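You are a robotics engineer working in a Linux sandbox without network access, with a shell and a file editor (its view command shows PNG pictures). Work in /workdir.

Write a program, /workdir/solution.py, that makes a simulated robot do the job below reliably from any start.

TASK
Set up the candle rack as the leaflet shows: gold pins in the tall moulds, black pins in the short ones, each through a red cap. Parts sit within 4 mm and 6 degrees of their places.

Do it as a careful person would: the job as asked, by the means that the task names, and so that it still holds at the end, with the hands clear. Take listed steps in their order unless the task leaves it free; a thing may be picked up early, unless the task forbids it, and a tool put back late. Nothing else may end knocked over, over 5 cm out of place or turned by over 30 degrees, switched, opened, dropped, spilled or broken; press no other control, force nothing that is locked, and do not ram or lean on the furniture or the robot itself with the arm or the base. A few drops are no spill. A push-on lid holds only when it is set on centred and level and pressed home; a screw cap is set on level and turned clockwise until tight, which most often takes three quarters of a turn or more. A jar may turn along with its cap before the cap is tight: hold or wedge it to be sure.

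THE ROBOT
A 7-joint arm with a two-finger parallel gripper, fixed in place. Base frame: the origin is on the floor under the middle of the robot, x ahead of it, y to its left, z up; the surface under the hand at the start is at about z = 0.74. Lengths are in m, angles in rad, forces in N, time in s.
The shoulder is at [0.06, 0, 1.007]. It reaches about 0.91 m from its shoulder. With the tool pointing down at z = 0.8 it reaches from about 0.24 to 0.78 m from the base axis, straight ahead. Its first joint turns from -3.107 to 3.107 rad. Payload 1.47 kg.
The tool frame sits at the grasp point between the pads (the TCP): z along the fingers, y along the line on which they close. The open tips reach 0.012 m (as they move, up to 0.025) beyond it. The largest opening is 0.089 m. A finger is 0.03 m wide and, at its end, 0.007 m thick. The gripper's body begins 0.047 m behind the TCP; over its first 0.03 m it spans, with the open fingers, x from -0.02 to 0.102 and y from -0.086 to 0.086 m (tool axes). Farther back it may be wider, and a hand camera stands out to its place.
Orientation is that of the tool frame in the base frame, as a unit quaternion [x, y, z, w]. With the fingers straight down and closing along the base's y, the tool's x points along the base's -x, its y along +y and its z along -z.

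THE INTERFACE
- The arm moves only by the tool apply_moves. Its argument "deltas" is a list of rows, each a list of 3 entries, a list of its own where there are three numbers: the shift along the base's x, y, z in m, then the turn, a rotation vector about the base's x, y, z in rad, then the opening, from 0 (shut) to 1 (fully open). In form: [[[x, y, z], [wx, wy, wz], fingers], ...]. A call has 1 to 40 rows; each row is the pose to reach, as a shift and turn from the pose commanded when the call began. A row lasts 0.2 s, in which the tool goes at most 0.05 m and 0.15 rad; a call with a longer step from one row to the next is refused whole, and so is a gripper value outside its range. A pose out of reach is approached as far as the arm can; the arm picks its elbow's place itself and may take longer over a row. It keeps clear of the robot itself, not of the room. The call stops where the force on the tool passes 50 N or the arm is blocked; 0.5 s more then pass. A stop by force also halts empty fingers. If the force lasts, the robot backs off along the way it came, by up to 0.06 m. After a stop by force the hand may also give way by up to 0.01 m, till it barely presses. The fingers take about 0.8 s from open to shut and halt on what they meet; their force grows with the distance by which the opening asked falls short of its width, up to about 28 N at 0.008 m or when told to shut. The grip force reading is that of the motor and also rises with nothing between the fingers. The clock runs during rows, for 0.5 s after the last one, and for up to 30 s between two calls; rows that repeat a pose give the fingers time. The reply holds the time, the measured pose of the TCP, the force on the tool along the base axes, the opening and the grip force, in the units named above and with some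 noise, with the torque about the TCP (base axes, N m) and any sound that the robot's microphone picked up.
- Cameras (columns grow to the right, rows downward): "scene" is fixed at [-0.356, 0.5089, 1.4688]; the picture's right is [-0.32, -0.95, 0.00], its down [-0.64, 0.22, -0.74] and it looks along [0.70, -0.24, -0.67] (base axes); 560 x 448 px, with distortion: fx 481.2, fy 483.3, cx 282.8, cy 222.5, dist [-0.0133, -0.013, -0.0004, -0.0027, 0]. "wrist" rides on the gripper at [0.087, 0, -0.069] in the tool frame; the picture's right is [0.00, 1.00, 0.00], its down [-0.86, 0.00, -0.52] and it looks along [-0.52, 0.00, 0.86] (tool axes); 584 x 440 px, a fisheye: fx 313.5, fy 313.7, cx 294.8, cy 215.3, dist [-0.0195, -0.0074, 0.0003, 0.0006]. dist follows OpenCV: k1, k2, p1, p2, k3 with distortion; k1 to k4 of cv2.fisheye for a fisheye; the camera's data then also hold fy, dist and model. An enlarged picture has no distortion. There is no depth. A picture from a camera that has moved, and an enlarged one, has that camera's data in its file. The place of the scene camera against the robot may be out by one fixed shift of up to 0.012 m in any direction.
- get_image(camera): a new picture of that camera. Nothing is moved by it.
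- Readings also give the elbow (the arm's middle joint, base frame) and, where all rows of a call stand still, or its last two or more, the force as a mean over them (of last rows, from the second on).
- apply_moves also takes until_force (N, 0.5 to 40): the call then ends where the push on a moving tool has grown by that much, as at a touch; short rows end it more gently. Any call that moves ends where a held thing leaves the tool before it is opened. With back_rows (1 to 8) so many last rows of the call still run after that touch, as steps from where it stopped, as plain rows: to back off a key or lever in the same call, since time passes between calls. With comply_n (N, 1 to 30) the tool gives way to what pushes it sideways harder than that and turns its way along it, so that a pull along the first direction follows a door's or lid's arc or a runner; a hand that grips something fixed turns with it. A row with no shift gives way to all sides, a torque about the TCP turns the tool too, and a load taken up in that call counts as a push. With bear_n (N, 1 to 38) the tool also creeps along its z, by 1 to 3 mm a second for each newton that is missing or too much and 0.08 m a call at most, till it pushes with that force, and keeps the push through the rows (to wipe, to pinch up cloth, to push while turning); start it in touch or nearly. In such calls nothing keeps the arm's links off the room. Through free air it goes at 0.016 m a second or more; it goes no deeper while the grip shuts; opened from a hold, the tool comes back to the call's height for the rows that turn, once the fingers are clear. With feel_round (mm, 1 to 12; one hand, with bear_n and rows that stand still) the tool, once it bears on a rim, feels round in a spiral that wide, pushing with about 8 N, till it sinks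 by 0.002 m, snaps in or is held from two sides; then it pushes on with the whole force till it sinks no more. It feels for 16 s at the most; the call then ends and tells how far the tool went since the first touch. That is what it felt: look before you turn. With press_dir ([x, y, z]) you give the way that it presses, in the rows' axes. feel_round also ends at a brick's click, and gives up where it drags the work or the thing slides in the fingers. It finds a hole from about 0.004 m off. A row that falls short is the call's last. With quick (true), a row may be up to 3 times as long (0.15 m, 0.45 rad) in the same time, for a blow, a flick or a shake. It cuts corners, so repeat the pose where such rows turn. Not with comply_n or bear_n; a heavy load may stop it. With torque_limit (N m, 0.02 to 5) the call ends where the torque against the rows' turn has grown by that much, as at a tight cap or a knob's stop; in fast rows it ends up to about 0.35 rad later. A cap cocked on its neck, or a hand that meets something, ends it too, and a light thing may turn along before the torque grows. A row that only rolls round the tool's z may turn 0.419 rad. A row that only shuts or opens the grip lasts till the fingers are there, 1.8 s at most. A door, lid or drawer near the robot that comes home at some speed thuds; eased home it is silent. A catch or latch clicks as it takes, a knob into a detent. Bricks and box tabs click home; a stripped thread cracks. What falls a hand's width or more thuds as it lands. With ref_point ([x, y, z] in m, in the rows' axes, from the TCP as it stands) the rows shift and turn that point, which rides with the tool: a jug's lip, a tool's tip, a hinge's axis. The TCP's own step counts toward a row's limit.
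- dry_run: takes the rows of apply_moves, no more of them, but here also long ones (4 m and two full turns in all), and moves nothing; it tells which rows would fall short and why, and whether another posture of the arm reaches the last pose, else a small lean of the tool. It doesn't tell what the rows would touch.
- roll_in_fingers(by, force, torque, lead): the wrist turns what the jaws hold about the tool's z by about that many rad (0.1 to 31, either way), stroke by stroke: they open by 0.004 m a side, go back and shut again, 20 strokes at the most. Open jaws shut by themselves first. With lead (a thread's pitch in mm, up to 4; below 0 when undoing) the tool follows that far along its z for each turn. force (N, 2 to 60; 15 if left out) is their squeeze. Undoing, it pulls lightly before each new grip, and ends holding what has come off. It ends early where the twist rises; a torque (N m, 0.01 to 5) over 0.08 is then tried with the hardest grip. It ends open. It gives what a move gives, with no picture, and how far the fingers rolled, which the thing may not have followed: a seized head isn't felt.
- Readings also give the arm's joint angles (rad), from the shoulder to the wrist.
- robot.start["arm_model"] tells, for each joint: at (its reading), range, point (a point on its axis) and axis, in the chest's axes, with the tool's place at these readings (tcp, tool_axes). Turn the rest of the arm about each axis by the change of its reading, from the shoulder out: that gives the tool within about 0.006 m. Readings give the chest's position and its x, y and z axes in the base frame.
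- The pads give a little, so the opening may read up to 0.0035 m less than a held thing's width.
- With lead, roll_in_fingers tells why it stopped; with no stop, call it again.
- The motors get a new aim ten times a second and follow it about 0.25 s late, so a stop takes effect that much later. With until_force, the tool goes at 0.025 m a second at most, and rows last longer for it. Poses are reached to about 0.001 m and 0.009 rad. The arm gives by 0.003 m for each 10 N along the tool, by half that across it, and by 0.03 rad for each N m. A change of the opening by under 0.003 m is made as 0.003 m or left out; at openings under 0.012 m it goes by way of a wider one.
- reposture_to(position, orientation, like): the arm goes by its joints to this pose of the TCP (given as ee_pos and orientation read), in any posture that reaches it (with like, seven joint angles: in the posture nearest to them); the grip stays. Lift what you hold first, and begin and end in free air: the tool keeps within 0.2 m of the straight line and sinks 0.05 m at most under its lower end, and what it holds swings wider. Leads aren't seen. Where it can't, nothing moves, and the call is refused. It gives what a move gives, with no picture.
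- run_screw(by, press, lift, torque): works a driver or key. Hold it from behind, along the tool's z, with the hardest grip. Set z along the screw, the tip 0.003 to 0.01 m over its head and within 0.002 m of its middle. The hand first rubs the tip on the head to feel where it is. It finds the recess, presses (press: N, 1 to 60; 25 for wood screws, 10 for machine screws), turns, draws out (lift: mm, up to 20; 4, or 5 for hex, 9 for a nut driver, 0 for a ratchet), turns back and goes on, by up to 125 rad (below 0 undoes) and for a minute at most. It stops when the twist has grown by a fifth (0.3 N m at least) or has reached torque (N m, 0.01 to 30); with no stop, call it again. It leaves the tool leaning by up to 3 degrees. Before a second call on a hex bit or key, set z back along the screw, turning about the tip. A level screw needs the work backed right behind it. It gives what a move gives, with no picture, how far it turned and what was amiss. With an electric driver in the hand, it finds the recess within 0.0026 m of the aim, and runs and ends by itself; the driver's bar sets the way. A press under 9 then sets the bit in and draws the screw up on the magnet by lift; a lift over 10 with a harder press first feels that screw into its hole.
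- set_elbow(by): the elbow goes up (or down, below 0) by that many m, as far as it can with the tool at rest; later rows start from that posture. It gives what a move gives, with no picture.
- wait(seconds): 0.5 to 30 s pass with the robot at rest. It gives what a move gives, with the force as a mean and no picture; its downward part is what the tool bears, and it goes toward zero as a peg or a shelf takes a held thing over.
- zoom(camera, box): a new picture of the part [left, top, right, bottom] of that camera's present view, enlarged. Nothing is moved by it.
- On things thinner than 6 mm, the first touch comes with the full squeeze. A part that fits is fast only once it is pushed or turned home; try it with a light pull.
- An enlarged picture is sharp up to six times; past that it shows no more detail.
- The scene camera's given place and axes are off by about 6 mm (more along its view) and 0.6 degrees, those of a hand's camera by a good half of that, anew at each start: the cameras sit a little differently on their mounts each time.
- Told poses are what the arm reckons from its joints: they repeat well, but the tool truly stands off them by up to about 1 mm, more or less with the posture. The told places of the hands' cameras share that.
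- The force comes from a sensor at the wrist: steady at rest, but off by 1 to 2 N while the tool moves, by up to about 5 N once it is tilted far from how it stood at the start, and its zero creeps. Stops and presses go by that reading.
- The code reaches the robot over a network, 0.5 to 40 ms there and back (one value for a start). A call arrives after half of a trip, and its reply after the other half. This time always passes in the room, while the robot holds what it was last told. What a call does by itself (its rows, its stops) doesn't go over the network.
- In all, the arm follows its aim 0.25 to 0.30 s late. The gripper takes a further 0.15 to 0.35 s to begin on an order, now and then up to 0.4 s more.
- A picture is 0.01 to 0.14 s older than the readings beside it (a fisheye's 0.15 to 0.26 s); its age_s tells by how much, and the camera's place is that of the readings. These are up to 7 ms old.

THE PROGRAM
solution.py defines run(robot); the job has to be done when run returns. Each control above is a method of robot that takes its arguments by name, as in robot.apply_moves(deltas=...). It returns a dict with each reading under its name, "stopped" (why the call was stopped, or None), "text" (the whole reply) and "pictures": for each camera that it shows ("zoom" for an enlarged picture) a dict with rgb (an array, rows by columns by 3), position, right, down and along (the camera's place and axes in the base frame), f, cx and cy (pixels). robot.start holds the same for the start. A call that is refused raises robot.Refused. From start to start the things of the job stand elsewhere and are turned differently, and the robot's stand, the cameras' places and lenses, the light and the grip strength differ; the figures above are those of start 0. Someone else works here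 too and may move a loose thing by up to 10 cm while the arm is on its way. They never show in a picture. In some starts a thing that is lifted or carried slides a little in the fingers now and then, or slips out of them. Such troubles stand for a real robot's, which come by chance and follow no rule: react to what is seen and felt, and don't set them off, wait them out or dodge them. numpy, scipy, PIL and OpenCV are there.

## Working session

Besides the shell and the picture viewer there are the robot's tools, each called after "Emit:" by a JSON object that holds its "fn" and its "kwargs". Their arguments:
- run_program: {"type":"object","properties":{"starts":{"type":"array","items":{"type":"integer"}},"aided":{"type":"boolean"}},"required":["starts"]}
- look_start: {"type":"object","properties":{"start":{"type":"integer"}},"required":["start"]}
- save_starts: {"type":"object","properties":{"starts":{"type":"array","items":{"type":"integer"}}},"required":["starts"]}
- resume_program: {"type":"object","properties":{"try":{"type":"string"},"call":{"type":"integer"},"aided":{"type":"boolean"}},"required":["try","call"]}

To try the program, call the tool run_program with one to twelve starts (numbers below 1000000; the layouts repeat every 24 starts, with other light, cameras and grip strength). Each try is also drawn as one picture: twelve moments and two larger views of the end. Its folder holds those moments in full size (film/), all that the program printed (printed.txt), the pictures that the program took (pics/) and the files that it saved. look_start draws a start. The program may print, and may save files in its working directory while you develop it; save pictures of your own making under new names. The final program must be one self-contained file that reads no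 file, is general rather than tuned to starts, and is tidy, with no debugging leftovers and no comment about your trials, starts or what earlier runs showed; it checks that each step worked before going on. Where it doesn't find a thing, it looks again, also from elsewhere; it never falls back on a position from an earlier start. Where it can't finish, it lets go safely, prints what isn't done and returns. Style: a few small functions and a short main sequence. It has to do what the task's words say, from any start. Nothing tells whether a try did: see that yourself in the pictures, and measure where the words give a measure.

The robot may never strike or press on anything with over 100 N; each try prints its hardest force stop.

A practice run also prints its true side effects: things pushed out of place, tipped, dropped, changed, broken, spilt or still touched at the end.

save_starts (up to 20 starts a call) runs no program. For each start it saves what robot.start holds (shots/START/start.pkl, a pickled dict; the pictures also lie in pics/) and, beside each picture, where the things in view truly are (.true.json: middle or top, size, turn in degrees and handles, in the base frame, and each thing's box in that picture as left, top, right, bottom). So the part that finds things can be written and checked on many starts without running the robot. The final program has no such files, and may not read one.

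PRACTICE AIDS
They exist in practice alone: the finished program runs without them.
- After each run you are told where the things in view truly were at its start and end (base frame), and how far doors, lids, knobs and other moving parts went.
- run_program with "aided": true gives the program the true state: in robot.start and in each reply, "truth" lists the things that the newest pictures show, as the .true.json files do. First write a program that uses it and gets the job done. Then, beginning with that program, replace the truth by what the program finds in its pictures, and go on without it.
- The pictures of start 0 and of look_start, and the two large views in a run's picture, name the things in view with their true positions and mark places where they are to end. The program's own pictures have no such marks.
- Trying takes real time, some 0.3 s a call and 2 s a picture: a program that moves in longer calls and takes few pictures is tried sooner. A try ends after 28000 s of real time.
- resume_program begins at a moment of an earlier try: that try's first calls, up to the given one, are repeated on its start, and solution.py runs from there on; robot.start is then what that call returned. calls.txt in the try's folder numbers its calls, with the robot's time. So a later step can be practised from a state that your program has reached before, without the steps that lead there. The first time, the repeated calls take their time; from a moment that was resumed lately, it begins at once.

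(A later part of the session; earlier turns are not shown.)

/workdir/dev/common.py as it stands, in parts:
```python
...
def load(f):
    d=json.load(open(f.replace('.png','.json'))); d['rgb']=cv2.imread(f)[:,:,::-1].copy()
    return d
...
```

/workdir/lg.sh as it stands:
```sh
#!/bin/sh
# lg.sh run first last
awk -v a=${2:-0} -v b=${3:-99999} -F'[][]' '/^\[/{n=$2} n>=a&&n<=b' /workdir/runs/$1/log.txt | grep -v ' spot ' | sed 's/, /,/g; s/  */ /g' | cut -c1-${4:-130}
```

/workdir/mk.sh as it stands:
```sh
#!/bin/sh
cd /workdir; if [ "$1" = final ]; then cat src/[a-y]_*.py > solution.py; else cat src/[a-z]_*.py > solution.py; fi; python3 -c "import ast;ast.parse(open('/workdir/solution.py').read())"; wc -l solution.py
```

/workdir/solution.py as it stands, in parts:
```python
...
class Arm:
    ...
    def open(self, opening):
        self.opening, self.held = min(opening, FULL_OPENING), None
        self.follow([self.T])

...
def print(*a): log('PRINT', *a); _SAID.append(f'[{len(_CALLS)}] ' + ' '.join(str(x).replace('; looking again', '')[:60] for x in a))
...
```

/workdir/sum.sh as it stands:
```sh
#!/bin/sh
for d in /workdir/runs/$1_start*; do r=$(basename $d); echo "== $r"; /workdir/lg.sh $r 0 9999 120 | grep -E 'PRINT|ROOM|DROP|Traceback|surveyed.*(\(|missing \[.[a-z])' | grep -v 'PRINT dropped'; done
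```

```bash
cd /workdir; cat src/e_job.py; cat src/z_debug.py
```

```text
# ---------------------------------------------------------------- choosing a hold

# For each kind, in mm: its width between the fingers, the room left beside it when they are open, how far the
# fingertips reach below its top, how far above its seat it may first meet something, and how far above that it is eyed.
HANDLING = {
    'plate': (37, 10, 20, 17, 72),
    'tall mould': (44, 7, 32, 39, 15),
    'short mould': (44, 7, 28, 39, 15),
    'gold pin': (4, 13, 19, 106, 12),
    'black pin': (4, 13, 19, 68, 12),
    'cap': (52, 7, 10.5, 32, 45),
}
HANDLING = {kind: np.array(sizes) * MM for kind, sizes in HANDLING.items()}
# Where along its length a lying part may be held.
ALONG = {'mould': (0.6, 0.8, 0.4, 0.2), 'pin': (0.42, 0.55, 0.25, 0.75), 'cap': (0.5, 1.2)}
# Leans of the hand (degrees) at which a part is taken: to be seated, to be turned up, and only to be moved.
SEAT_LEANS, TURN_LEANS, MOVE_LEANS = (0, 8, 15), (48, 55, 60, 40, -30), (0, 15, -15, 24, 32, -30, 40, 48, -45, 58)


def finger_points(kind, posture):
    """Poses of a resting part, each with a point that the lowest corner of the fingers may go to."""
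    height, bite = SHAPES[kind].high[2], HANDLING[kind][2]
    if posture != LYING:
        for depth in (bite, 7.5 * MM) if kind == 'plate' else (bite,):
            yield resting(kind, np.zeros(3), 0, posture), (height - depth) * UP
        return
    for level, share, heading in itertools.product((0.25, 0.65), ALONG[kind.split()[-1]], (np.pi, 0)):
        T = resting(kind, np.zeros(3), heading, LYING)
        yield T, np.maximum(apply(T, share * height * UP) * [1, 1, level], [-1, -1, 2.5 * MM])


def grips(kind, posture, leans):
    """Ways to hold a part that rests like that, each as the part's pose in the tool frame."""
    width = HANDLING[kind][0]
    for lean, (T, corner) in itertools.product(np.array(leans) * DEG, finger_points(kind, posture)):
        sine = np.sin(lean)
        edge = corner + 0.015 * abs(sine) * (1 - abs(sine)) * UP
        grip = inverse(pose(edge, (0, -lean, 0)) @ FINGERS_DOWN @ pose((0.015 * sine, 0, -fingertip(width)))) @ T
        if kind == 'plate' or hand_shape(width + 6 * MM).distance(apply(grip, SHAPES[kind].points)).min() > 2 * MM:
            yield grip


def spins(kind, T):
    """The poses, turned about its own axis, that are all the same to a part."""
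    angles = (0, 180) if kind == 'plate' else (0, 20, 160, 180, 200, 340) if is_aslant(T) else range(0, 360, 15)
    return [T @ pose(turn=angle * DEG * UP) for angle in angles]


def best_pose(bench, part, poses, grip, gap, lift=0.03):
    """Of these poses of the part, the one that leaves the open hand most room. None if there is no room at any."""
    width = HANDLING[part.kind][0]
    skin = np.vstack([hand_shape(width + 2 * gap).skin(), hand_shape(width).skin()])
    best, most = None, -1
    for place in sorted(poses, key=lambda place: abs(twist_of(place @ inverse(grip)))):
        T = place @ inverse(grip)
        penalty = 3 * MM * abs(twist_of(T))
        if (most < 0.015 - penalty and comfortable(T) and reachable(shifted(T, lift * UP))
                and (apply(T, skin)[:, 2] + 0.1 * skin[:, 2]).min() > bench.table + 3 * MM):
            room = clearance([T], skin, [t for t in bench.others(part) if t.kind == 'rack' or apart(t.T, place) > 0.01])
            if room > 2 * MM and min(room, 0.015) - penalty > most:
                best, most = place, min(room, 0.015) - penalty
    return best


def free_pose(bench, part, grip, posture):
    """A pose in which the part can be put down with that grip, and taken up again better. None if there is none."""
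    kind, gap = part.kind, HANDLING[part.kind][1]
    if kind == 'plate':
        return best_pose(bench, part, spins(kind, bench.fixed[0].T), grip, gap)
    for place in bench.free_spots(part):
        headings = bearing(place) + np.arange(120, 241, 30) * DEG if posture == LYING else [0]
        poses = [resting(kind, place, heading, posture) for heading in headings]
        T = best_pose(bench, part, [T for rest in poses for T in spins(kind, rest)], grip, gap)
        if T is not None and Thing(kind, T).room(bench.others(part)) > 0.015:
            again = next(grips(kind, posture, TURN_LEANS if posture else SEAT_LEANS))
            if best_pose(bench, part, spins(kind, T), again, gap) is not None:
                return T
    return None


def plan(bench, part, seat=None):
    """Chooses how to take the part: to its seat if it can go there, else turned toward upright, else to a better place.

    Returns the grip, the room beside the open fingers, the part's pose for that grip, and its goal (None for the seat).
    Returns None if the hand has no room at the part.
    """
    kind, posture = part.kind, posture_of(part.T)
    _, room, _, entry, above = HANDLING[kind]
    aims = [(posture - 1, TURN_LEANS)] if posture else [(None, SEAT_LEANS)] if seat is not None else []
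    for aim, leans in aims + [(posture, MOVE_LEANS)]:
        for gap, grip in itertools.product((room, room / 2.5), grips(kind, posture, leans[:1] if kind == 'plate' else leans)):
            T = best_pose(bench, part, spins(kind, part.T), grip, gap, 0.05)
            if T is None:
                continue
            if aim is None:
                if best_pose(bench, part, spins(kind, seat), grip, room, entry + above) is not None:
                    return grip, gap, T, None
            elif (goal := free_pose(bench, part, grip, aim)) is not None:
                return grip, gap, T, goal
    return None


def plan_roll(bench, part):
    """A pose with the shut fingertips on top of the part, and the stroke that rolls it toward more room."""
    others, skin = bench.others(part), apply(part.T, part.shape.skin(3 * MM))
    top = skin[skin[:, 2] > part.top - 2 * MM].mean(0)

    def promise(way):
        rooms = [Thing(part.kind, shifted(part.T, d * way)).room(others) for d in (0.015, 0.03, 0.045, 0.06)]
        return np.mean(rooms) - 0.1 * abs(radius_of(top + 0.04 * way) - 0.5)

    way = max((unit(T[:3, 1] * [1, 1, 0]) for T in spins(part.kind, part.T)), key=promise)
    for lean, side in itertools.product((0, 20, 35, -20, -35), (way, -way)):
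        T = pose(top, np.arctan2(side[1], side[0]) * UP) @ pose(turn=(0, -lean * DEG, 0)) @ FINGERS_DOWN
        normal = -T[:3, 2]
        T = shifted(T, part.shape.high[0] * (normal - UP) + fingertip(0) * normal)
        stroke = 0.016 * np.cross(np.cross(UP, way), normal + UP)
        if comfortable(T) and clearance([T, shifted(T, stroke)], hand_shape(0).skin(), others) > MM:
            return T, stroke
    raise Trouble(f'the hand has no room at the {part.kind}')


# ---------------------------------------------------------------- picking and placing

SEARCH = np.array([(0, 0), (1, 0), (-1, 0), (0, 1), (0, 0), (0, -1), (2, 0), (-2, 0)]) * MM


def sunk(part, T):
    """How far the fingers reach below the part's top with the tool at T."""
    tip = fingertip(HANDLING[part.kind][0])
    return part.top - apply(T, [(0.015, 0, tip), (-0.015, 0, tip)])[:, 2].min()


def eye_part(bench, part, may_flip=False):
    """Measures a loose part from just above. Returns whether it is the way up that it was taken to be."""
    views, others, posture = [bench.arm.look(part)], bench.others(part), posture_of(part.T)
    spread, turns = (3, 3, 0.5, 0, 0, 0), [0]
    if part.kind == 'plate':
        spread = (3, 3, 0.5, 0.3, 0.3, 1)
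    elif is_aslant(part.T):
        spread, turns = (0.5, 3, 3, 3, 1, 0), range(-12, 13, 4)
    poses = [pose(part.middle, turn * DEG * UP) @ pose(-part.middle) @ part.T for turn in turns]
    guesses = [Thing(part.kind, part.T), *seek(part.kind, views, poses, np.eye(3)[:2], 0.012, others)[:3]]
    if may_flip and not is_aslant(part.T) and part.kind in ('tall mould', 'short mould', 'cap'):
        guesses += [guess.turned_over() for guess in guesses]
    share, found = likeliest(guesses, views, spread, others)
    if share < 0.42:
        raise Trouble(f'the {part.kind} is not where it was')
    part.T = found.T
    return posture_of(part.T) == posture


def hover(bench, part, seat, height):
    """Brings the open hand over the part, with the TCP at least that high. Returns the grip and the goal planned."""
    hold = plan(bench, part, seat)
    if hold is None:
        raise Trouble(f'the hand has no room at the {part.kind}')
    grip, gap, part.T, goal = hold
    T = part.T @ inverse(grip)
    bench.arm.opening = HANDLING[part.kind][0] + 2 * gap
    bench.travel(shifted(T, max(sunk(part, T) + 0.02, bench.table + height - T[2, 3]) * UP))
    return grip, goal


def pick(bench, part, seat=None):
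    """Looks at the part and takes it. Returns where to put it down first, or None if it can go to its seat."""
    arm, width = bench.arm, HANDLING[part.kind][0]
    hover(bench, part, seat, 0.185)
    bench.notice(arm.look())
    for may_flip in (True, True, False):
        grip, goal = hover(bench, part, seat, 0)
        if eye_part(bench, part, may_flip):
            break
    T = part.T @ inverse(grip)
    arm.bring(shifted(T, (sunk(part, T) + 4 * MM) * UP), tolerance=0.8 * MM)
    if arm.lower(arm.T[2, 3] - T[2, 3], 4):
        if arm.T[2, 3] - T[2, 3] > 4 * MM:
            raise Trouble(f'a finger met something at the {part.kind}')
        arm.rise(2.5 * MM)
    arm.shut()
    if not max(width - 4.5 * MM, MM) < arm.width < width + 3 * MM:
        raise Trouble(f'the fingers did not get the {part.kind}')
    arm.held, arm.grip = part, inverse(arm.T) @ part.T
    arm.grip[1, 3] = 0
    bench.loose.remove(part)
    return goal


def measure_grip(arm, view):
    """Finds how the part really lies in the fingers: it may have slid or swung."""
    part, axes = arm.held, arm.T[:3, [0, 2]].T
    spread = np.array([2, 1, 2, 0.5, 1.5, part.kind == 'plate'])
    share, found = likeliest(seek(part.kind, [view], [part.T], axes, 0.015), [view], spread)
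    unslid = fit(part, [view], spread * [1, 1, 0, 1, 1, 1]).mean()
    if max(share, unslid) < 0.45:
        pads, views = arm.T @ pose((0, 0, 0.01)), [view, arm.look()]
        swung = [pads @ pose(turn=(0, a * DEG, 0)) @ inverse(pads) @ part.T for a in range(-24, 25, 3)]
        share, found = likeliest(seek(part.kind, views, swung, axes, 0.02), views, spread)
    if max(share, unslid) < 0.38:
        raise Trouble(f'the {part.kind} is not seen in the fingers')
    if share > unslid + 0.05 or np.linalg.norm(found.middle - part.middle) > 3 * MM and share > unslid - 0.05:
        part.T = found.T
    arm.grip = inverse(arm.T) @ part.T


def let_go(arm, T):
    """Leaves the held part at that pose and draws the hand clear of it."""
    part = arm.held
    arm.open(arm.width + 1.6 * HANDLING[part.kind][1])
    part.T = T
    arm.rise(sunk(part, arm.T) + 0.035)


def set_down(bench, goal):
    arm, part = bench.arm, bench.arm.held
    bench.travel(shifted(goal, 0.02 * UP) @ inverse(arm.grip))
    arm.lower(0.033, 3)
    let_go(arm, goal)
    bench.loose.append(part)


def make_room(bench, part):
    """Moves away a loose part that hems this one in, or else rolls this one a little way with the fingertips."""
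    arm = bench.arm
    for neighbour in sorted(bench.loose, key=lambda t: part.room([t])):
        if neighbour is not part and part.room([neighbour]) < 0.03 and plan(bench, neighbour):
            return set_down(bench, pick(bench, neighbour))
    arm.shut()
    bench.travel(shifted(plan_roll(bench, part)[0], 0.04 * UP))
    eye_part(bench, part)
    T, stroke = plan_roll(bench, part)
    bench.travel(shifted(T, 0.01 * UP))
    if arm.lower(0.017, 2):
        pressed = shifted(arm.T, -3 * MM * UP)
        arm.follow([pressed, *sweep(pressed, shifted(pressed, stroke), 4 * MM)])
        part.T = shifted(part.T, stroke * [0.4, 0.4, 0])
    arm.rise(0.045)
    eye_part(bench, part)


def eye_seat(bench, base):
    """From above the seat, measures the held part and the thing that is to take it."""
    arm, part = bench.arm, bench.arm.held
    views = [arm.look()]
    if part.kind != 'plate':
        views.append(arm.look(part) if base.kind == 'plate' else arm.look(part, base))
    measure_grip(arm, views[-1])
    seen, whole = Thing(base.kind, base.T), base.kind in ('rack', 'plate')
    if fit(seen, views, (2, 2, 0.5, 0, 0, 0.7 * whole), bench.others(base) + [part]).mean() < 0.35:
        raise Trouble(f'the {base.kind} is not where it was')
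    if whole:
        bench.shift_rack(seen.T @ inverse(base.T))
    base.T = seen.T


def insert(bench, base, seat_on):
    """Lowers the held part into its seat, which lies at `seat_on` in the frame of `base`, and lets go."""
    arm, part = bench.arm, bench.arm.held
    _, gap, _, entry, above = HANDLING[part.kind]
    seat = best_pose(bench, part, spins(part.kind, base.T @ seat_on), arm.grip, gap, entry + above)
    if seat is None:
        raise Trouble(f'the hand has no room to seat the {part.kind}')
    seat_on, lookout = inverse(base.T) @ seat, pose((0.045 * (part.kind == 'plate'), 0, entry + above))
    bench.travel(seat @ lookout @ inverse(arm.grip))
    for attempt, aside in enumerate(SEARCH):
        if attempt % 4 == 0:
            if attempt:
                arm.bring(base.T @ seat_on @ lookout @ inverse(arm.grip), tolerance=3 * MM)
            eye_seat(bench, base)
        seat = base.T @ seat_on @ pose((*aside, 0))
        arm.bring(shifted(seat, (entry + 2.5 * MM) * UP) @ inverse(arm.grip), arm.grip[:3, 3])
        arm.lower(part.T[2, 3] - seat[2, 3] + 4 * MM, 5 if part.kind == 'plate' else 3)
        if part.T[2, 3] - seat[2, 3] < 3.5 * MM:
            return let_go(arm, base.T @ seat_on)
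        arm.rise(max(0, seat[2, 3] + entry + 2.5 * MM - part.T[2, 3]))
    raise Trouble(f'the {part.kind} does not go in')


def is_seated(bench, part, views, least):
    seen = Thing(part.kind, part.T)
    share = fit(seen, views, (1.5, 1.5, 1.5, 0, 0, 0.5 * (part.kind == 'plate')), bench.others()).mean()
    return share > least and np.linalg.norm(seen.middle - part.middle) < 3.5 * MM


def clear_hand(bench):
    """Puts down what the hand holds, or else frees the fingers, and draws back."""
    arm, part = bench.arm, bench.arm.held
    for posture in range(3) if part else ():
        if (goal := free_pose(bench, part, arm.grip, posture)) is not None:
            return set_down(bench, goal)
    if part:
        arm.lower(arm.T[2, 3] - bench.table, 3)
    arm.open(arm.width + 0.012)
    arm.rise(0.05)


def advance(bench, kind, base, seat_on):
    """Does the next thing that brings a part of that kind nearer to its seat. Returns the part once it sits there."""
    parts, seat = [t for t in bench.loose if t.kind == kind], base.T @ seat_on
    if not parts:
        raise Trouble(f'no {kind} is to be seen')
    parts.sort(key=lambda t: posture_of(t.T) + radius_of(t.middle))
    part = next((t for t in parts if plan(bench, t, seat)), None)
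    if part is None:
        return make_room(bench, parts[0])
    goal = pick(bench, part, seat)
    if goal is not None:
        return set_down(bench, goal)
    insert(bench, base, seat_on)
    if not is_seated(bench, part, [bench.arm.look(part)], 0.35):
        raise Trouble(f'the {kind} is not in its seat')
    return part


def recover(bench, kind, base, seat_on):
    """Frees the hand and looks at everything anew. Returns the part if it has gone into its seat after all."""
    clear_hand(bench)
    part = Thing(kind, base.T @ seat_on)
    if apart(bench.arm.T, part.T) < 0.07 and is_seated(bench, part, bench.circle(part), 0.5):
        return part
    return bench.survey()


def install(bench, kind, base, seat_on):
    """Puts one part of that kind into its seat, which lies at `seat_on` in the frame of `base`."""
    step, mishaps = advance, 0
    for _ in range(40):
        try:
            part = step(bench, kind, base, seat_on)
            if part:
                bench.built.append(part)
                return part
            if all(t.kind != kind for t in bench.loose):
                break
            step = advance
        except Trouble as trouble:
            print(trouble)
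            step, mishaps = recover, mishaps + 1
            if mishaps > 8:
                break
    raise Trouble(f'a {kind} could not be put in')


def assemble(bench):
    rack = bench.built[0]
    plate = install(bench, 'plate', rack, pose(54 * MM * UP))
    holes = inverse(plate.T) @ facing(plate.T, yaw_of(rack.T))
    moulds = [install(bench, 'tall mould' if y > 0 else 'short mould', plate, holes @ pose(np.array([x, y, -30]) * MM))
              for x, y in HOLES]
    for mould in moulds:
        install(bench, 'gold pin' if mould.kind == 'tall mould' else 'black pin', mould, pose(4 * MM * UP))
    for mould in moulds:
        install(bench, 'cap', mould, pose((mould.shape.high[2] - 9 * MM) * UP))


def run(robot):
    bench = Bench(Arm(robot))
    try:
        bench.arm.unfold()
        views = bench.calibrate()
        bench.find_rack(views)
        bench.survey(views)
        assemble(bench)
        bench.arm.rise(0.1)
    except Trouble as trouble:
        left = {kind: count - sum(t.kind == kind for t in bench.built) for kind, count in COUNTS.items()}
        print(f'Stopped: {trouble}. Not in place:', ', '.join(f'{n} x {kind}' for kind, n in left.items() if n) or 'nothing')
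        for _ in range(3):
            with contextlib.suppress(Trouble):
                return clear_hand(bench)


# ================================================================ DEVELOPMENT ONLY
import pickle as _pickle, sys as _sys, time as _time, traceback as _tb
_LOG, _CALLS, _DRAW, _STATES, _SAID = [], [], [], {}, []
_print = print
def _r(a, n=1): return np.round(np.asarray(a, float), n).tolist()
def log(*a): _LOG.append(f'[{len(_CALLS)}] ' + ' '.join(str(x) for x in a))
def print(*a): log('PRINT', *a); _SAID.append(f'[{len(_CALLS)}] ' + ' '.join(str(x).replace('; looking again', '')[:60] for x in a))
class _Rec:
    def __init__(s, robot): s._r = robot; s.start = robot.start; s.Refused = robot.Refused; s._j = robot.start['joint angles']
    def __getattr__(s, name):
        def call(**kw):
            rep = getattr(s._r, name)(**kw)
            lean = dict(rep)
            if 'pictures' in rep: lean['pictures'] = {c: {k: v for k, v in p.items() if k != 'rgb'} for c, p in rep['pictures'].items()}
            _CALLS.append((name, kw, lean))
            if rep.get('stopped') and 'as was asked' not in rep['stopped']: log('STOP', rep['stopped'], rep.get('ee_pos'))
            if name in ('set_elbow', 'reposture_to'): log(' ' + name, _r(s._j, 2), '->', _r(rep['joint angles'], 2))
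            s._j = rep.get('joint angles', s._j)
            return rep
        return call
def _d(T0, T): D = inverse(T0) @ T; return 'd %s %s' % (_r(D[:3, 3] / MM), _r(cv2.Rodrigues(D[:3, :3])[0].ravel() / DEG))
def _at(t): return 'at %s' % _r(t.middle / MM) + (' axis %s' % _r(t.T[:3, 2], 2) if t.T[2, 2] < .99 else '')
_fit, _ALL = fit, []
def fit(thing, views, spread, others=(), **kw):
    T0 = thing.T.copy(); m = _fit(thing, views, spread, others, **kw)
    who = _sys._getframe(1).f_code.co_name
    if who == '<genexpr>': _ALL.append((thing, m, T0))
    elif who != 'spot_parts':
        log(' fit', who, thing.kind, 'q%.2f' % m.mean(), _d(T0, thing.T), _at(thing))
        if _DRAW: _DRAW[0](len(_CALLS), who, thing, views, others, m.mean())
    return m
_likeliest = likeliest
def likeliest(things, views, spread, others=(), **kw):
    _ALL.clear(); q, f = _likeliest(things, views, spread, others, **kw); who = _sys._getframe(1).f_code.co_name
    mine = [a for a in _ALL if a[0] is f][0]; merit = lambda a: (a[1] - .4).sum()
    rivals = [a for a in _ALL if a[0].kind != f.kind or a[0].T[:3, 2] @ f.T[:3, 2] < .9]
    rival = max(rivals, key=merit) if rivals else None
    log(' fit', 'L_' + who, f.kind, 'q%.2f' % q, 'm%d' % merit(mine), _d(mine[2], f.T), _at(f), ('rival %s m%d' % (rival[0].kind, merit(rival))) if rival else '')
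    if _DRAW: _DRAW[0](len(_CALLS), 'L_' + who, f, views, others, q)
    return q, f
_cal = Bench.calibrate
def _cl(self):
    r = _cal(self)
    if not _DRAW: np.save('mount.npy', self.arm.mount)
    return r
Bench.calibrate = _cl
_sv = Bench.survey
def _survey(self, views=None):
    log('SURVEY'); _sv(self, views); log(' surveyed; missing', self.missing(), [(t.kind, posture_of(t.T)) for t in self.loose if posture_of(t.T)])
Bench.survey = _survey
_strays = strays
def strays(*a): r = _strays(*a); log(' strays', [_r(p[:2] / MM, 0) for p in r]); return r
_lower = Arm.lower
def _lw(self, depth, force):
    T0 = self.T.copy(); hit = _lower(self, depth, force); c = _CALLS[-1][2]
    pt = self.grip[:3, 3] if self.held else np.zeros(3)
    log(' lower', _r(depth / MM), 'hit' if hit else 'free', 'moved', _r((apply(self.T, pt) - apply(T0, pt)) / MM), 'F', c['force'], 'w', c['width'])
    return hit
Arm.lower = _lw
_bring = Arm.bring
def _br(self, goal, point=(0, 0, 0), **kw):
    n = len(_CALLS); _bring(self, goal, point, **kw)
    log(' bring', len(_CALLS) - n, 'calls err', _r((apply(goal, point) - apply(self.T, point)) / MM, 2), _r(cv2.Rodrigues(goal[:3, :3] @ self.T[:3, :3].T)[0].ravel() / DEG))
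Arm.bring = _br
_pick = pick
def _hand(T): return 'twist %d lean %d' % (twist_of(T) / DEG, np.arcsin(np.clip(-T[2, 0], -1, 1)) / -DEG)
def pick(bench, part, seat=None):
    log('PICK', part.kind, _at(part), 'r', _r(radius_of(part.middle), 3))
    _STATES[len(_CALLS)] = dict(table=bench.table, sector=bench.sector, mat=bench.mat, part=bench.loose.index(part), seat=seat, **{k: [(t.kind, t.T) for t in getattr(bench, k)] for k in ('fixed', 'built', 'loose')})
    r = _pick(bench, part, seat); arm = bench.arm
    log(' held', _hand(arm.T), 'w', arm.width, '' if r is None else 'to %s posture %d %s' % (_r(r[:2, 3] / MM, 0), posture_of(r), _hand(r @ inverse(arm.grip)))); return r
_make_room = make_room
def make_room(bench, part):
    log('ROOM', part.kind, _at(part), 'r', _r(radius_of(part.middle), 3))
    _STATES[len(_CALLS)] = dict(table=bench.table, sector=bench.sector, mat=bench.mat, part=bench.loose.index(part), seat=None, **{k: [(t.kind, t.T) for t in getattr(bench, k)] for k in ('fixed', 'built', 'loose')})
    return _make_room(bench, part)
_spot_parts = spot_parts
def spot_parts(views, table, known, **kw):
    r = _spot_parts(views, table, known, **kw)
    log(' spot', len(views), ' '.join('%s(%d,%d)' % (p.kind[0] + p.kind[-1], *(p.T[:2, 3] / MM)) for p in r)); return r
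_run = run
def run(robot):
    t = _time.time()
    try: _run(_Rec(robot))
    except Exception: log(_tb.format_exc()); _print(_tb.format_exc()[-700:])
    _print(len(_SAID), 'said; last', _SAID[-1:], 'calls', len(_CALLS), 'real', round(_time.time() - t))
    if not _DRAW:
        open('log.txt', 'w').write('\n'.join(_LOG) + '\n')
        st = dict(robot.start); st['pictures'] = {c: {k: v for k, v in p.items() if k != 'rgb'} for c, p in st['pictures'].items()}
        _pickle.dump((st, _CALLS), open('calls.pkl', 'wb')); _pickle.dump(_STATES, open('states.pkl', 'wb'))
```

```bash
cd /workdir; ls runs | tail -20; ./lg.sh 026_start75 60 260 170 | grep -v "bring\|set_elbow" | head -120
```

```text
020_start54
020_start57
020_start58
021_start58
022_start51
023_start54
024_start54
025_start54
026_start72
026_start73
026_start74
026_start75
026_start76
026_start77
026_start78
026_start79
026_start80
026_start81
026_start82
026_start83
[60] fit L_measure_grip tall mould q0.69 m54 d [1.3,0.9,1.5] [-0.0,0.6,0.0] at [519.1,87.5,872.2] 
[60] fit measure_grip tall mould q0.74 d [-1.0,0.9,0.0] [-0.0,0.4,0.0] at [519.1,87.5,872.0]
[60] fit eye_seat plate q0.87 d [-0.0,-1.4,0.6] [0.0,0.0,-0.0] at [472.9,18.6,798.5]
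[67] lower 45.7 hit moved [0.2,0.1,-41.6] F [0.1,0.3,0.3] w 0.0435
[70] fit is_seated tall mould q0.94 d [1.1,-0.1,-0.1] [0.0,0.0,0.0] at [521.9,86.0,818.8]
[70] PICK tall mould at [463.3,468.3,794.5] r 0.618
[74] fit L_eye_part tall mould q0.88 m95 d [-0.3,-0.1,-0.5] [0.0,0.0,0.0] at [464.1,469.0,794.0] rival tall mould m74
[76] lower 35.9 free moved [0.1,0.1,-35.8] F [0.0,0.5,0.1] w 0.058
[77] held twist -4 lean 0 w 0.044 
[78] STOP stopped in row 10: the held thing left the tool; the commanded pose is now the measured one [0.4636,0.469,0.971]
[78] PRINT the tall mould slipped out of the fingers
[80] SURVEY
[100] fit L_follow_rack plate q0.82 m1745 d [0.4,-0.1,0.0] [0.0,0.0,-0.1] at [473.0,19.0,798.5] 
[100] surveyed; missing [] []
[100] PICK tall mould at [463.3,472.2,794.5] r 0.621
[104] fit L_eye_part tall mould q0.85 m89 d [0.8,0.4,-0.3] [0.0,0.0,0.0] at [463.5,473.1,794.2] rival tall mould m70
[106] lower 36.5 free moved [-0.3,0.2,-35.9] F [0.0,0.2,-0.3] w 0.0576
[107] held twist -4 lean 0 w 0.044 
[111] fit L_measure_grip tall mould q0.73 m61 d [-1.0,-0.5,0.0] [-0.1,0.6,-0.0] at [509.1,13.2,873.2] 
[111] fit measure_grip tall mould q0.78 d [-1.0,-0.5,0.0] [-0.1,0.6,0.0] at [509.1,13.2,873.1]
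[111] fit eye_seat plate q0.85 d [-0.5,0.7,0.0] [0.0,0.0,0.1] at [472.3,18.6,798.5]
[118] lower 45.2 hit moved [0.8,-0.5,-40.9] F [0.1,0.4,0.3] w 0.044
[121] fit is_seated tall mould q0.99 d [1.1,-0.6,-0.1] [0.0,0.0,0.0] at [510.1,13.1,818.9]
[121] PICK tall mould at [637.2,290.4,794.5] r 0.646
[125] fit L_eye_part tall mould q0.89 m97 d [-0.2,-0.4,-0.6] [0.0,0.0,0.0] at [637.2,290.0,794.0] rival tall mould m73
[127] lower 36.0 free moved [1.0,0.1,-35.7] F [0.0,0.4,-0.1] w 0.0585
[128] held twist 3 lean 0 w 0.044 
[129] STOP stopped in row 6: the held thing left the tool; the commanded pose is now the measured one [0.6364,0.2898,0.9076]
[129] PRINT the tall mould slipped out of the fingers
[131] SURVEY
[151] fit L_follow_rack plate q0.82 m1490 d [0.6,-0.6,0.0] [0.0,0.0,-0.1] at [473.0,19.1,798.5] 
[151] surveyed; missing [] []
[151] PICK tall mould at [637.9,290.0,794.5] r 0.647
[155] fit L_eye_part tall mould q0.88 m95 d [-1.8,0.7,-0.6] [0.0,0.0,0.0] at [636.0,289.7,794.0] rival tall mould m75
[157] lower 36.3 free moved [-0.1,-0.2,-36.3] F [0.1,0.1,-0.2] w 0.058
[158] held twist 3 lean 0 w 0.044 
[162] fit L_measure_grip tall mould q0.71 m57 d [-0.5,0.5,0.6] [0.1,0.5,0.0] at [498.3,-59.4,872.6] 
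[162] fit measure_grip tall mould q0.63 d [-0.3,0.4,0.0] [-0.0,0.7,0.0] at [498.6,-59.1,873.3]
[162] fit eye_seat plate q0.84 d [-0.1,0.8,-0.4] [0.0,0.0,0.1] at [472.2,19.1,798.1]
[166] lower 46.0 hit moved [0.7,-0.2,-41.4] F [0.6,0.3,-0.5] w 0.044
[169] fit is_seated tall mould q1.00 d [-0.1,-1.2,0.3] [0.0,0.0,0.0] at [498.0,-60.8,818.9]
[169] PICK short mould at [403.2,258.6,775.5] r 0.43
[173] fit L_eye_part short mould q0.90 m89 d [-0.4,-0.2,-0.1] [0.0,0.0,0.0] at [403.0,258.2,775.4] rival short mould m63
[175] lower 31.8 free moved [0.6,0.5,-32.5] F [0.5,0.2,-0.3] w 0.0585
[176] held twist -6 lean 0 w 0.0435 
[179] fit L_measure_grip short mould q0.77 m59 d [-1.3,0.4,-0.0] [0.0,0.8,0.0] at [445.8,98.0,853.5] 
[179] fit measure_grip short mould q0.81 d [-1.2,0.4,0.0] [0.0,0.8,0.0] at [445.9,98.0,853.6]
[179] fit eye_seat plate q0.85 d [-0.3,-0.8,0.3] [0.0,0.0,0.1] at [473.0,18.7,798.4]
[181] lower 45.8 hit moved [-0.1,0.1,-4.5] F [0.3,0.3,-1.6] w 0.0435
[185] lower 45.1 hit moved [-0.0,0.1,-3.2] F [0.0,0.2,-0.8] w 0.0435
[188] lower 45.5 hit moved [0.2,-0.2,-41.1] F [0.5,0.0,0.0] w 0.0435
[191] fit is_seated short mould q0.97 d [-0.2,-0.4,0.4] [0.0,0.0,0.0] at [447.8,97.1,800.3]
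[191] PICK short mould at [300.9,357.6,775.5] r 0.431
[197] fit L_eye_part short mould q0.87 m83 d [0.2,0.4,-0.4] [0.0,0.0,0.0] at [300.6,358.0,775.2] rival short mould m61
[199] lower 31.8 free moved [0.6,-0.4,-31.3] F [0.5,0.2,-0.5] w 0.058
[200] held twist 3 lean 0 w 0.044 
[203] fit L_measure_grip short mould q0.76 m61 d [-1.6,0.7,-0.5] [-0.0,0.6,0.0] at [435.9,25.0,853.3] 
[203] fit measure_grip short mould q0.67 d [-0.2,0.7,0.0] [0.0,0.8,0.0] at [436.2,25.1,853.9]
[203] fit eye_seat plate q0.84 d [0.1,-0.0,0.1] [0.0,0.0,-0.1] at [473.0,18.9,798.5]
[205] lower 44.7 hit moved [0.5,0.1,-40.7] F [0.5,0.4,-0.1] w 0.044
[208] fit is_seated short mould q0.95 d [1.2,0.3,0.0] [0.0,0.0,0.0] at [437.7,25.1,800.0]
[208] PICK short mould at [272.3,537.2,775.5] r 0.578
[214] fit L_eye_part short mould q0.86 m83 d [0.1,-0.5,0.6] [0.0,0.0,0.0] at [272.8,539.2,776.1] rival short mould m60
[216] lower 31.5 free moved [-0.7,0.0,-32.0] F [0.7,0.4,-0.4] w 0.058
[217] held twist 6 lean 0 w 0.0435 
[218] STOP stopped in row 9: the held thing left the tool; the commanded pose is now the measured one [0.2722,0.5391,0.9261]
[218] PRINT the short mould slipped out of the fingers
[220] SURVEY
[240] fit L_follow_rack plate q0.80 m959 d [0.2,-0.1,0.0] [0.0,0.0,-0.0] at [473.2,19.1,798.5] 
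[240] strays []
```

```bash
cd /workdir; ls runs/026_start75; ls runs/026_start75/film; grep -n "left the tool\|slid\|slip" runs/026_start75/calls.txt | head; sed -n 72,80p runs/026_start75/calls.txt | cut -c1-250
```

```text
calls.pkl
calls.txt
film
film.png
log.txt
mount.npy
pics
printed.txt
solution.py
states.pkl
00_0s.png
01_26s.png
02_52s.png
03_101s.png
04_132s.png
05_181s.png
06_242s.png
07_310s.png
08_395s.png
09_495s.png
10_618s.png
11_756s.png
72 190.6 s get_image
73 192.7 s apply_moves
74 192.7 s zoom
75 194.6 s apply_moves
76 202.9 s apply_moves
77 205.1 s apply_moves
78 207.4 s apply_moves
79 209.4 s apply_moves
80 211.5 s apply_moves
```

View /workdir/runs/026_start75/film.png

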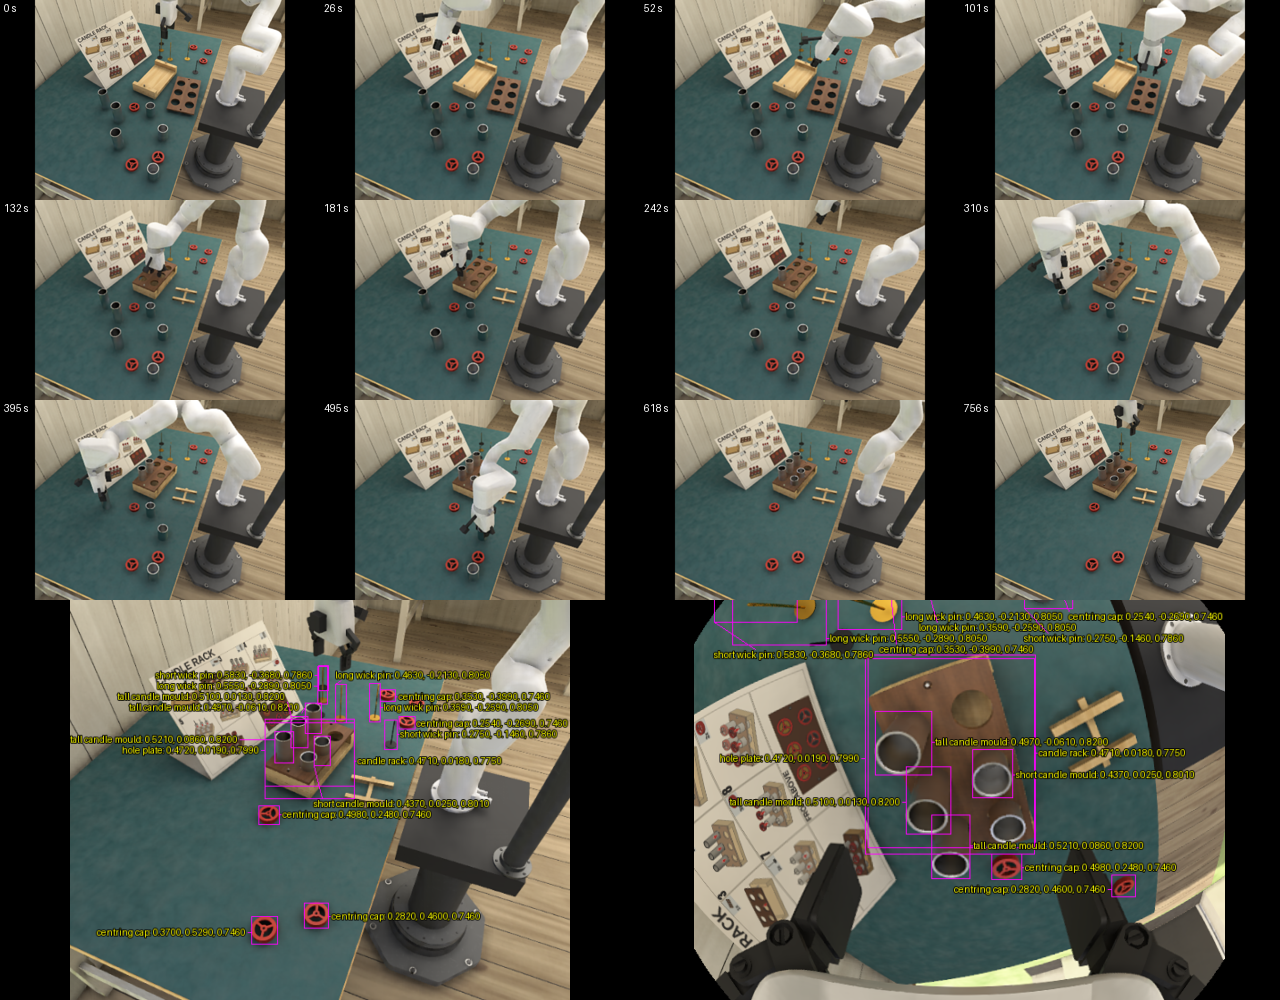

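```bash
cd /workdir; ./lg.sh 026_start75 218 400 170 | grep -v "bring\|set_elbow" | head -60; cat runs/026_start75/printed.txt
```

```text
[218] STOP stopped in row 9: the held thing left the tool; the commanded pose is now the measured one [0.2722,0.5391,0.9261]
[218] PRINT the short mould slipped out of the fingers
[220] SURVEY
[240] fit L_follow_rack plate q0.80 m959 d [0.2,-0.1,0.0] [0.0,0.0,-0.0] at [473.2,19.1,798.5] 
[240] strays []
[264] fit L_follow_rack plate q0.81 m1419 d [0.2,0.1,0.0] [0.0,0.0,0.0] at [473.1,19.2,798.5] 
[264] strays []
[293] fit L_follow_rack plate q0.80 m1357 d [0.0,0.2,0.0] [0.0,0.0,-0.0] at [472.9,19.3,798.5] 
[293] strays []
[300] fit L_identify short mould q0.29 m-27 d [-1.1,0.3,1.6] [0.2,0.2,0.0] at [423.2,-10.3,826.0] axis [-0.98,0.18,-0.0] rival short mould m-33
[300] fit L_identify short mould q0.31 m-28 d [2.3,-2.4,0.4] [-0.3,-0.8,-0.0] at [441.8,-1.7,834.5] axis [-0.17,0.92,0.36] rival short mould m-29
[300] fit L_identify short mould q0.27 m-31 d [4.9,-3.4,0.2] [-3.1,-1.5,-0.0] at [432.7,22.8,821.0] axis [-0.99,0.12,0.03] rival short mould m-31
[300] fit L_identify short mould q0.30 m-22 d [2.2,1.4,1.5] [2.2,-1.2,0.0] at [431.2,23.0,819.6] axis [-0.99,0.16,0.05] rival short mould m-35
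[300] fit L_identify short mould q0.32 m-16 d [1.7,-1.7,-0.9] [-1.5,-2.3,0.0] at [467.3,112.1,824.7] axis [0.15,0.99,0.04] rival short mould m-34
[300] fit L_identify short mould q0.37 m-4 d [-1.0,0.6,-0.2] [0.4,0.7,-0.0] at [466.9,111.9,825.3] axis [0.15,0.99,0.03] rival short mould m-39
[300] fit L_identify short mould q0.33 m-16 d [3.0,-1.1,0.2] [-0.9,-3.1,-0.0] at [509.1,-37.7,824.0] axis [0.94,-0.33,0.05] rival short mould m-18
[300] fit L_identify short mould q0.36 m-10 d [7.5,3.8,-3.8] [4.2,-5.8,-0.1] at [490.5,-68.3,839.2] axis [0.19,0.18,0.97] rival short mould m-16
[300] fit L_identify short mould q0.31 m-20 d [-0.5,0.7,-1.1] [-1.5,0.9,0.0] at [516.8,41.7,825.0] axis [0.88,-0.48,-0.02] rival short mould m-24
[300] fit L_identify short mould q0.32 m-17 d [-0.7,0.8,-0.1] [-1.2,-0.5,0.0] at [517.5,43.2,826.0] axis [0.89,-0.46,-0.01] rival short mould m-17
[300] fit L_identify short mould q0.25 m-22 d [1.6,0.7,0.4] [1.4,-0.2,0.0] at [476.3,112.4,823.6] axis [0.85,-0.52,0.0] rival short mould m-23
[300] fit L_identify short mould q0.35 m-12 d [3.9,-0.8,-3.8] [-1.2,-3.1,-0.0] at [531.9,83.0,840.0] axis [-0.28,0.08,0.96] rival short mould m-28
[300] surveyed; missing ['short mould'] []
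[300] PRINT Stopped: a short mould could not be put in. Not in place: 1 x short mould,3 x gold pin,3 x black pin,6 x cap
4 said; last ['[300] Stopped: a short mould could not be put in. Not in place: 1 x short mould, 3 x gold pin, 3 x black pin, 6 x cap'] calls 302 real 671
```

```bash
cd /workdir; for r in 018 026; do grep -h "PRINT" runs/${r}_start*/log.txt | sed 's/^\[[0-9]*\] PRINT //' ; done | cut -c1-70 | sort | uniq -c | sort -rn; echo; ./sum.sh 026 | cut -c1-200 | head -70
```

```text
      6 the tall mould slipped out of the fingers
      5 the gold pin slipped out of the fingers
      3 the short mould is not where it was
      1 the short mould slipped out of the fingers
      1 the fingers did not get the cap
      1 the cap slipped out of the fingers
      1 the black pin slipped out of the fingers
      1 Stopped: a short mould could not be put in. Not in place: 1 x short mo

== 026_start72
== 026_start73
== 026_start74
[132] PRINT the short mould is not where it was
== 026_start75
[78] PRINT the tall mould slipped out of the fingers
[129] PRINT the tall mould slipped out of the fingers
[218] PRINT the short mould slipped out of the fingers
[300] surveyed; missing ['short mould'] []
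[300] PRINT Stopped: a short mould could not be put in. Not in place: 1 x short mould,3 x gold pin,3 x black pin,6 x cap
== 026_start76
== 026_start77
== 026_start78
[56] PRINT the tall mould slipped out of the fingers
[94] surveyed; missing [] [('tall mould',1)]
[118] PRINT the tall mould slipped out of the fingers
[148] surveyed; missing [] [('tall mould',1)]
== 026_start79
== 026_start80
== 026_start81
[348] PRINT the cap slipped out of the fingers
== 026_start82
[136] PRINT the short mould is not where it was
[305] PRINT the black pin slipped out of the fingers
== 026_start83
```

```bash
cd /workdir; python3 -m pyflakes solution.py 2>/dev/null | head; ./mk.sh final; python3 - <<'E'
import ast,re,collections
s=open('/workdir/solution.py').read()
t=ast.parse(s)
names=[n.name for n in ast.walk(t) if isinstance(n,(ast.FunctionDef,ast.ClassDef))]
for n in names:
    c=len(re.findall(r'\b'+n+r'\b',s))
    if c<2: print('unused',n)
for n in t.body:
    if isinstance(n,ast.Assign):
        for x in ast.walk(n.targets[0]):
            if isinstance(x,ast.Name) and len(re.findall(r'\b'+x.id+r'\b',s))<2: print('unused',x.id)
L=sorted(((n.end_lineno-n.lineno+1,n.name) for n in ast.walk(t) if isinstance(n,ast.FunctionDef)),reverse=True)
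print(len(L),L[:12]); print(max(len(l) for l in s.split('\n')), sum(len(l)>120 for l in s.split('\n')))
E
```

```text
1250 solution.py
unused run
124 [(33, 'spot'), (30, 'fit'), (22, 'pick'), (21, 'insert'), (20, 'survey'), (20, 'plan'), (18, 'seek'), (18, 'plan_roll'), (18, 'install'), (17, 'spot_parts'), (17, 'make_room'), (17, 'eye_part')]
131 12
```

```bash
cd /workdir; python3 - <<'E'
import pickle,glob,numpy as np,re
seen=set()
for f in sorted(glob.glob('runs/*/calls.pkl')):
    try: st,calls=pickle.load(open(f,'rb'))
    except Exception as e: continue
    run=f.split('/')[1]
    if run[:3] in('020','021','022','023','024','025'): continue
    for k,(n,kw,rep) in enumerate(calls):
        s=rep.get('stopped') or ''
        if 'left the tool' in s:
            prev=[c for c in calls[:k] if 'ee_pos' in c[2]][-1][2]
            # find the shut call
            j=k-1
            while j>0 and not (calls[j][0]=='apply_moves' and calls[j][1]['deltas'][0][2]==0 and calls[j-1][0]=='apply_moves' and calls[j-1][1]['deltas'][0][2]>0): j-=1
            g=calls[j][2]
            print(run,k,'calls since grip',k-j,re.search(r'row \d+',s).group(0),'dt %.1f'%(rep['t']-g['t']),'dz %.3f'%(rep['ee_pos'][2]-g['ee_pos'][2]),'dxy %.3f'%np.hypot(*(np.array(rep['ee_pos'])-g['ee_pos'])[:2]),'w',g['width'])
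E
```

```text
010_start3 39 calls since grip 1 row 8 dt 2.1 dz 0.101 dxy 0.001 w 0.0376
011_start3 59 calls since grip 1 row 11 dt 2.7 dz 0.147 dxy 0.000 w 0.0436
012_start3 241 calls since grip 1 row 10 dt 2.5 dz 0.134 dxy 0.001 w 0.004
013_start10 53 calls since grip 1 row 12 dt 2.8 dz 0.149 dxy 0.001 w 0.0437
013_start11 342 calls since grip 1 row 10 dt 2.4 dz 0.129 dxy 0.000 w 0.0039
013_start5 57 calls since grip 1 row 9 dt 2.2 dz 0.112 dxy 0.001 w 0.0441
013_start5 183 calls since grip 1 row 7 dt 2.0 dz 0.092 dxy 0.001 w 0.0042
013_start5 345 calls since grip 1 row 9 dt 2.2 dz 0.118 dxy 0.000 w 0.0042
013_start8 245 calls since grip 1 row 19 dt 4.3 dz 0.149 dxy 0.074 w 0.0039
016_start0 631 calls since grip 1 row 7 dt 1.8 dz 0.076 dxy 0.001 w 0.004
016_start0 752 calls since grip 1 row 30 dt 6.5 dz 0.203 dxy 0.212 w 0.0516
018_start25 200 calls since grip 1 row 7 dt 1.9 dz 0.087 dxy 0.001 w 0.0038
018_start28 90 calls since grip 1 row 7 dt 2.0 dz 0.093 dxy 0.000 w 0.0436
018_start28 236 calls since grip 1 row 9 dt 2.4 dz 0.121 dxy 0.010 w 0.004
018_start28 299 calls since grip 1 row 7 dt 1.9 dz 0.088 dxy 0.000 w 0.004
018_start30 214 calls since grip 1 row 8 dt 1.9 dz 0.096 dxy 0.001 w 0.004
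018_start33 89 calls since grip 1 row 10 dt 2.4 dz 0.129 dxy 0.000 w 0.0436
018_start35 212 calls since grip 1 row 10 dt 2.5 dz 0.129 dxy 0.001 w 0.004
026_start75 77 calls since grip 1 row 10 dt 2.3 dz 0.131 dxy 0.000 w 0.044
026_start75 128 calls since grip 1 row 6 dt 1.8 dz 0.067 dxy 0.001 w 0.044
026_start75 217 calls since grip 1 row 9 dt 2.5 dz 0.119 dxy 0.001 w 0.0435
026_start78 55 calls since grip 1 row 23 dt 5.1 dz 0.150 dxy 0.218 w 0.0439
026_start78 117 calls since grip 1 row 7 dt 1.9 dz 0.094 dxy 0.001 w 0.0432
026_start81 347 calls since grip 1 row 13 dt 3.2 dz 0.150 dxy 0.002 w 0.0517
026_start82 304 calls since grip 1 row 9 dt 2.4 dz 0.122 dxy 0.001 w 0.004
```

```bash
cd /workdir; for f in src/[a-e]_*.py; do awk -v f=$f 'length>120{print f":"NR": "$0}' $f; done; grep -n "#" solution.py
```

```text
src/a_geometry.py:186:     'leaflet': Shape(box(-212, 212, 0, 200, 0, 20), *(box(-225, 225, z / 2, 200, z, z + 20) for z in range(20, 300, 20))),
src/b_vision.py:27:         self.told[:3, :3] = Rotation.from_matrix(np.transpose([picture[k] for k in ('right', 'down', 'along')])).as_matrix()
src/b_vision.py:223:             score += sum(cv2.filter2D(field[..., k], -1, kernel[..., k], borderType=cv2.BORDER_CONSTANT) for k in (0, 1))
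src/b_vision.py:227:         found.append((best[at], Thing(kind, pose(grid[at] + rest * MM * UP, yaws[scores[:, at[0], at[1]].argmax()] * UP))))
src/c_arm.py:68:         return np.array([bearing(T[:3, 3]), radius_of(T[:3, 3]), T[2, 3], twist_of(T), *cv2.Rodrigues(rest[:3, :3])[0][:, 0]])
src/c_arm.py:82:     return min((min(t.distance(points, 0.03).min(), t.distance(axis, 0.085).min() - 0.055) for t in things), default=0.03)
src/c_arm.py:156:         """Poses up till the hand and its load are above `floor` and clear of the things, across, and down to the goal."""
src/d_bench.py:48:             T = within_reach(hand_pose(thing.middle, twist * DEG, lean * DEG) @ pose(-apply(self.arm.camera, (0, 0, 0.31))))
src/d_bench.py:114:                 guesses += seek(kind, views, [resting(kind, place, *rest) for rest in rests], np.eye(3)[:2], 0.045, others)
src/d_bench.py:165:         spots = np.array([around(a, r, self.table) for a in np.arange(*self.sector, 2 * DEG) for r in np.arange(0.38, 0.67, 0.02)])
src/e_job.py:93:         for gap, grip in itertools.product((room, room / 2.5), grips(kind, posture, leans[:1] if kind == 'plate' else leans)):
src/e_job.py:369:         print(f'Stopped: {trouble}. Not in place:', ', '.join(f'{n} x {kind}' for kind, n in left.items() if n) or 'nothing')
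24:# ---------------------------------------------------------------- geometry
171:# ---------------------------------------------------------------- the kit and the hand
214:# ---------------------------------------------------------------- vision
374:# For each kind: the mix of red, green and blue in which it outshines the mat, the heights of its plainest
375:# edges above the table (mm), the height at which it rests (mm), and a test of the colour just inside these edges.
496:# ---------------------------------------------------------------- the arm
710:# ---------------------------------------------------------------- what stands where
881:# ---------------------------------------------------------------- choosing a hold
883:# For each kind, in mm: its width between the fingers, the room left beside it when they are open, how far the
884:# fingertips reach below its top, how far above its seat it may first meet something, and how far above that it is eyed.
894:# Where along its length a lying part may be held.
896:# Leans of the hand (degrees) at which a part is taken: to be seated, to be turned up, and only to be moved.
1003:# ---------------------------------------------------------------- picking and placing
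```

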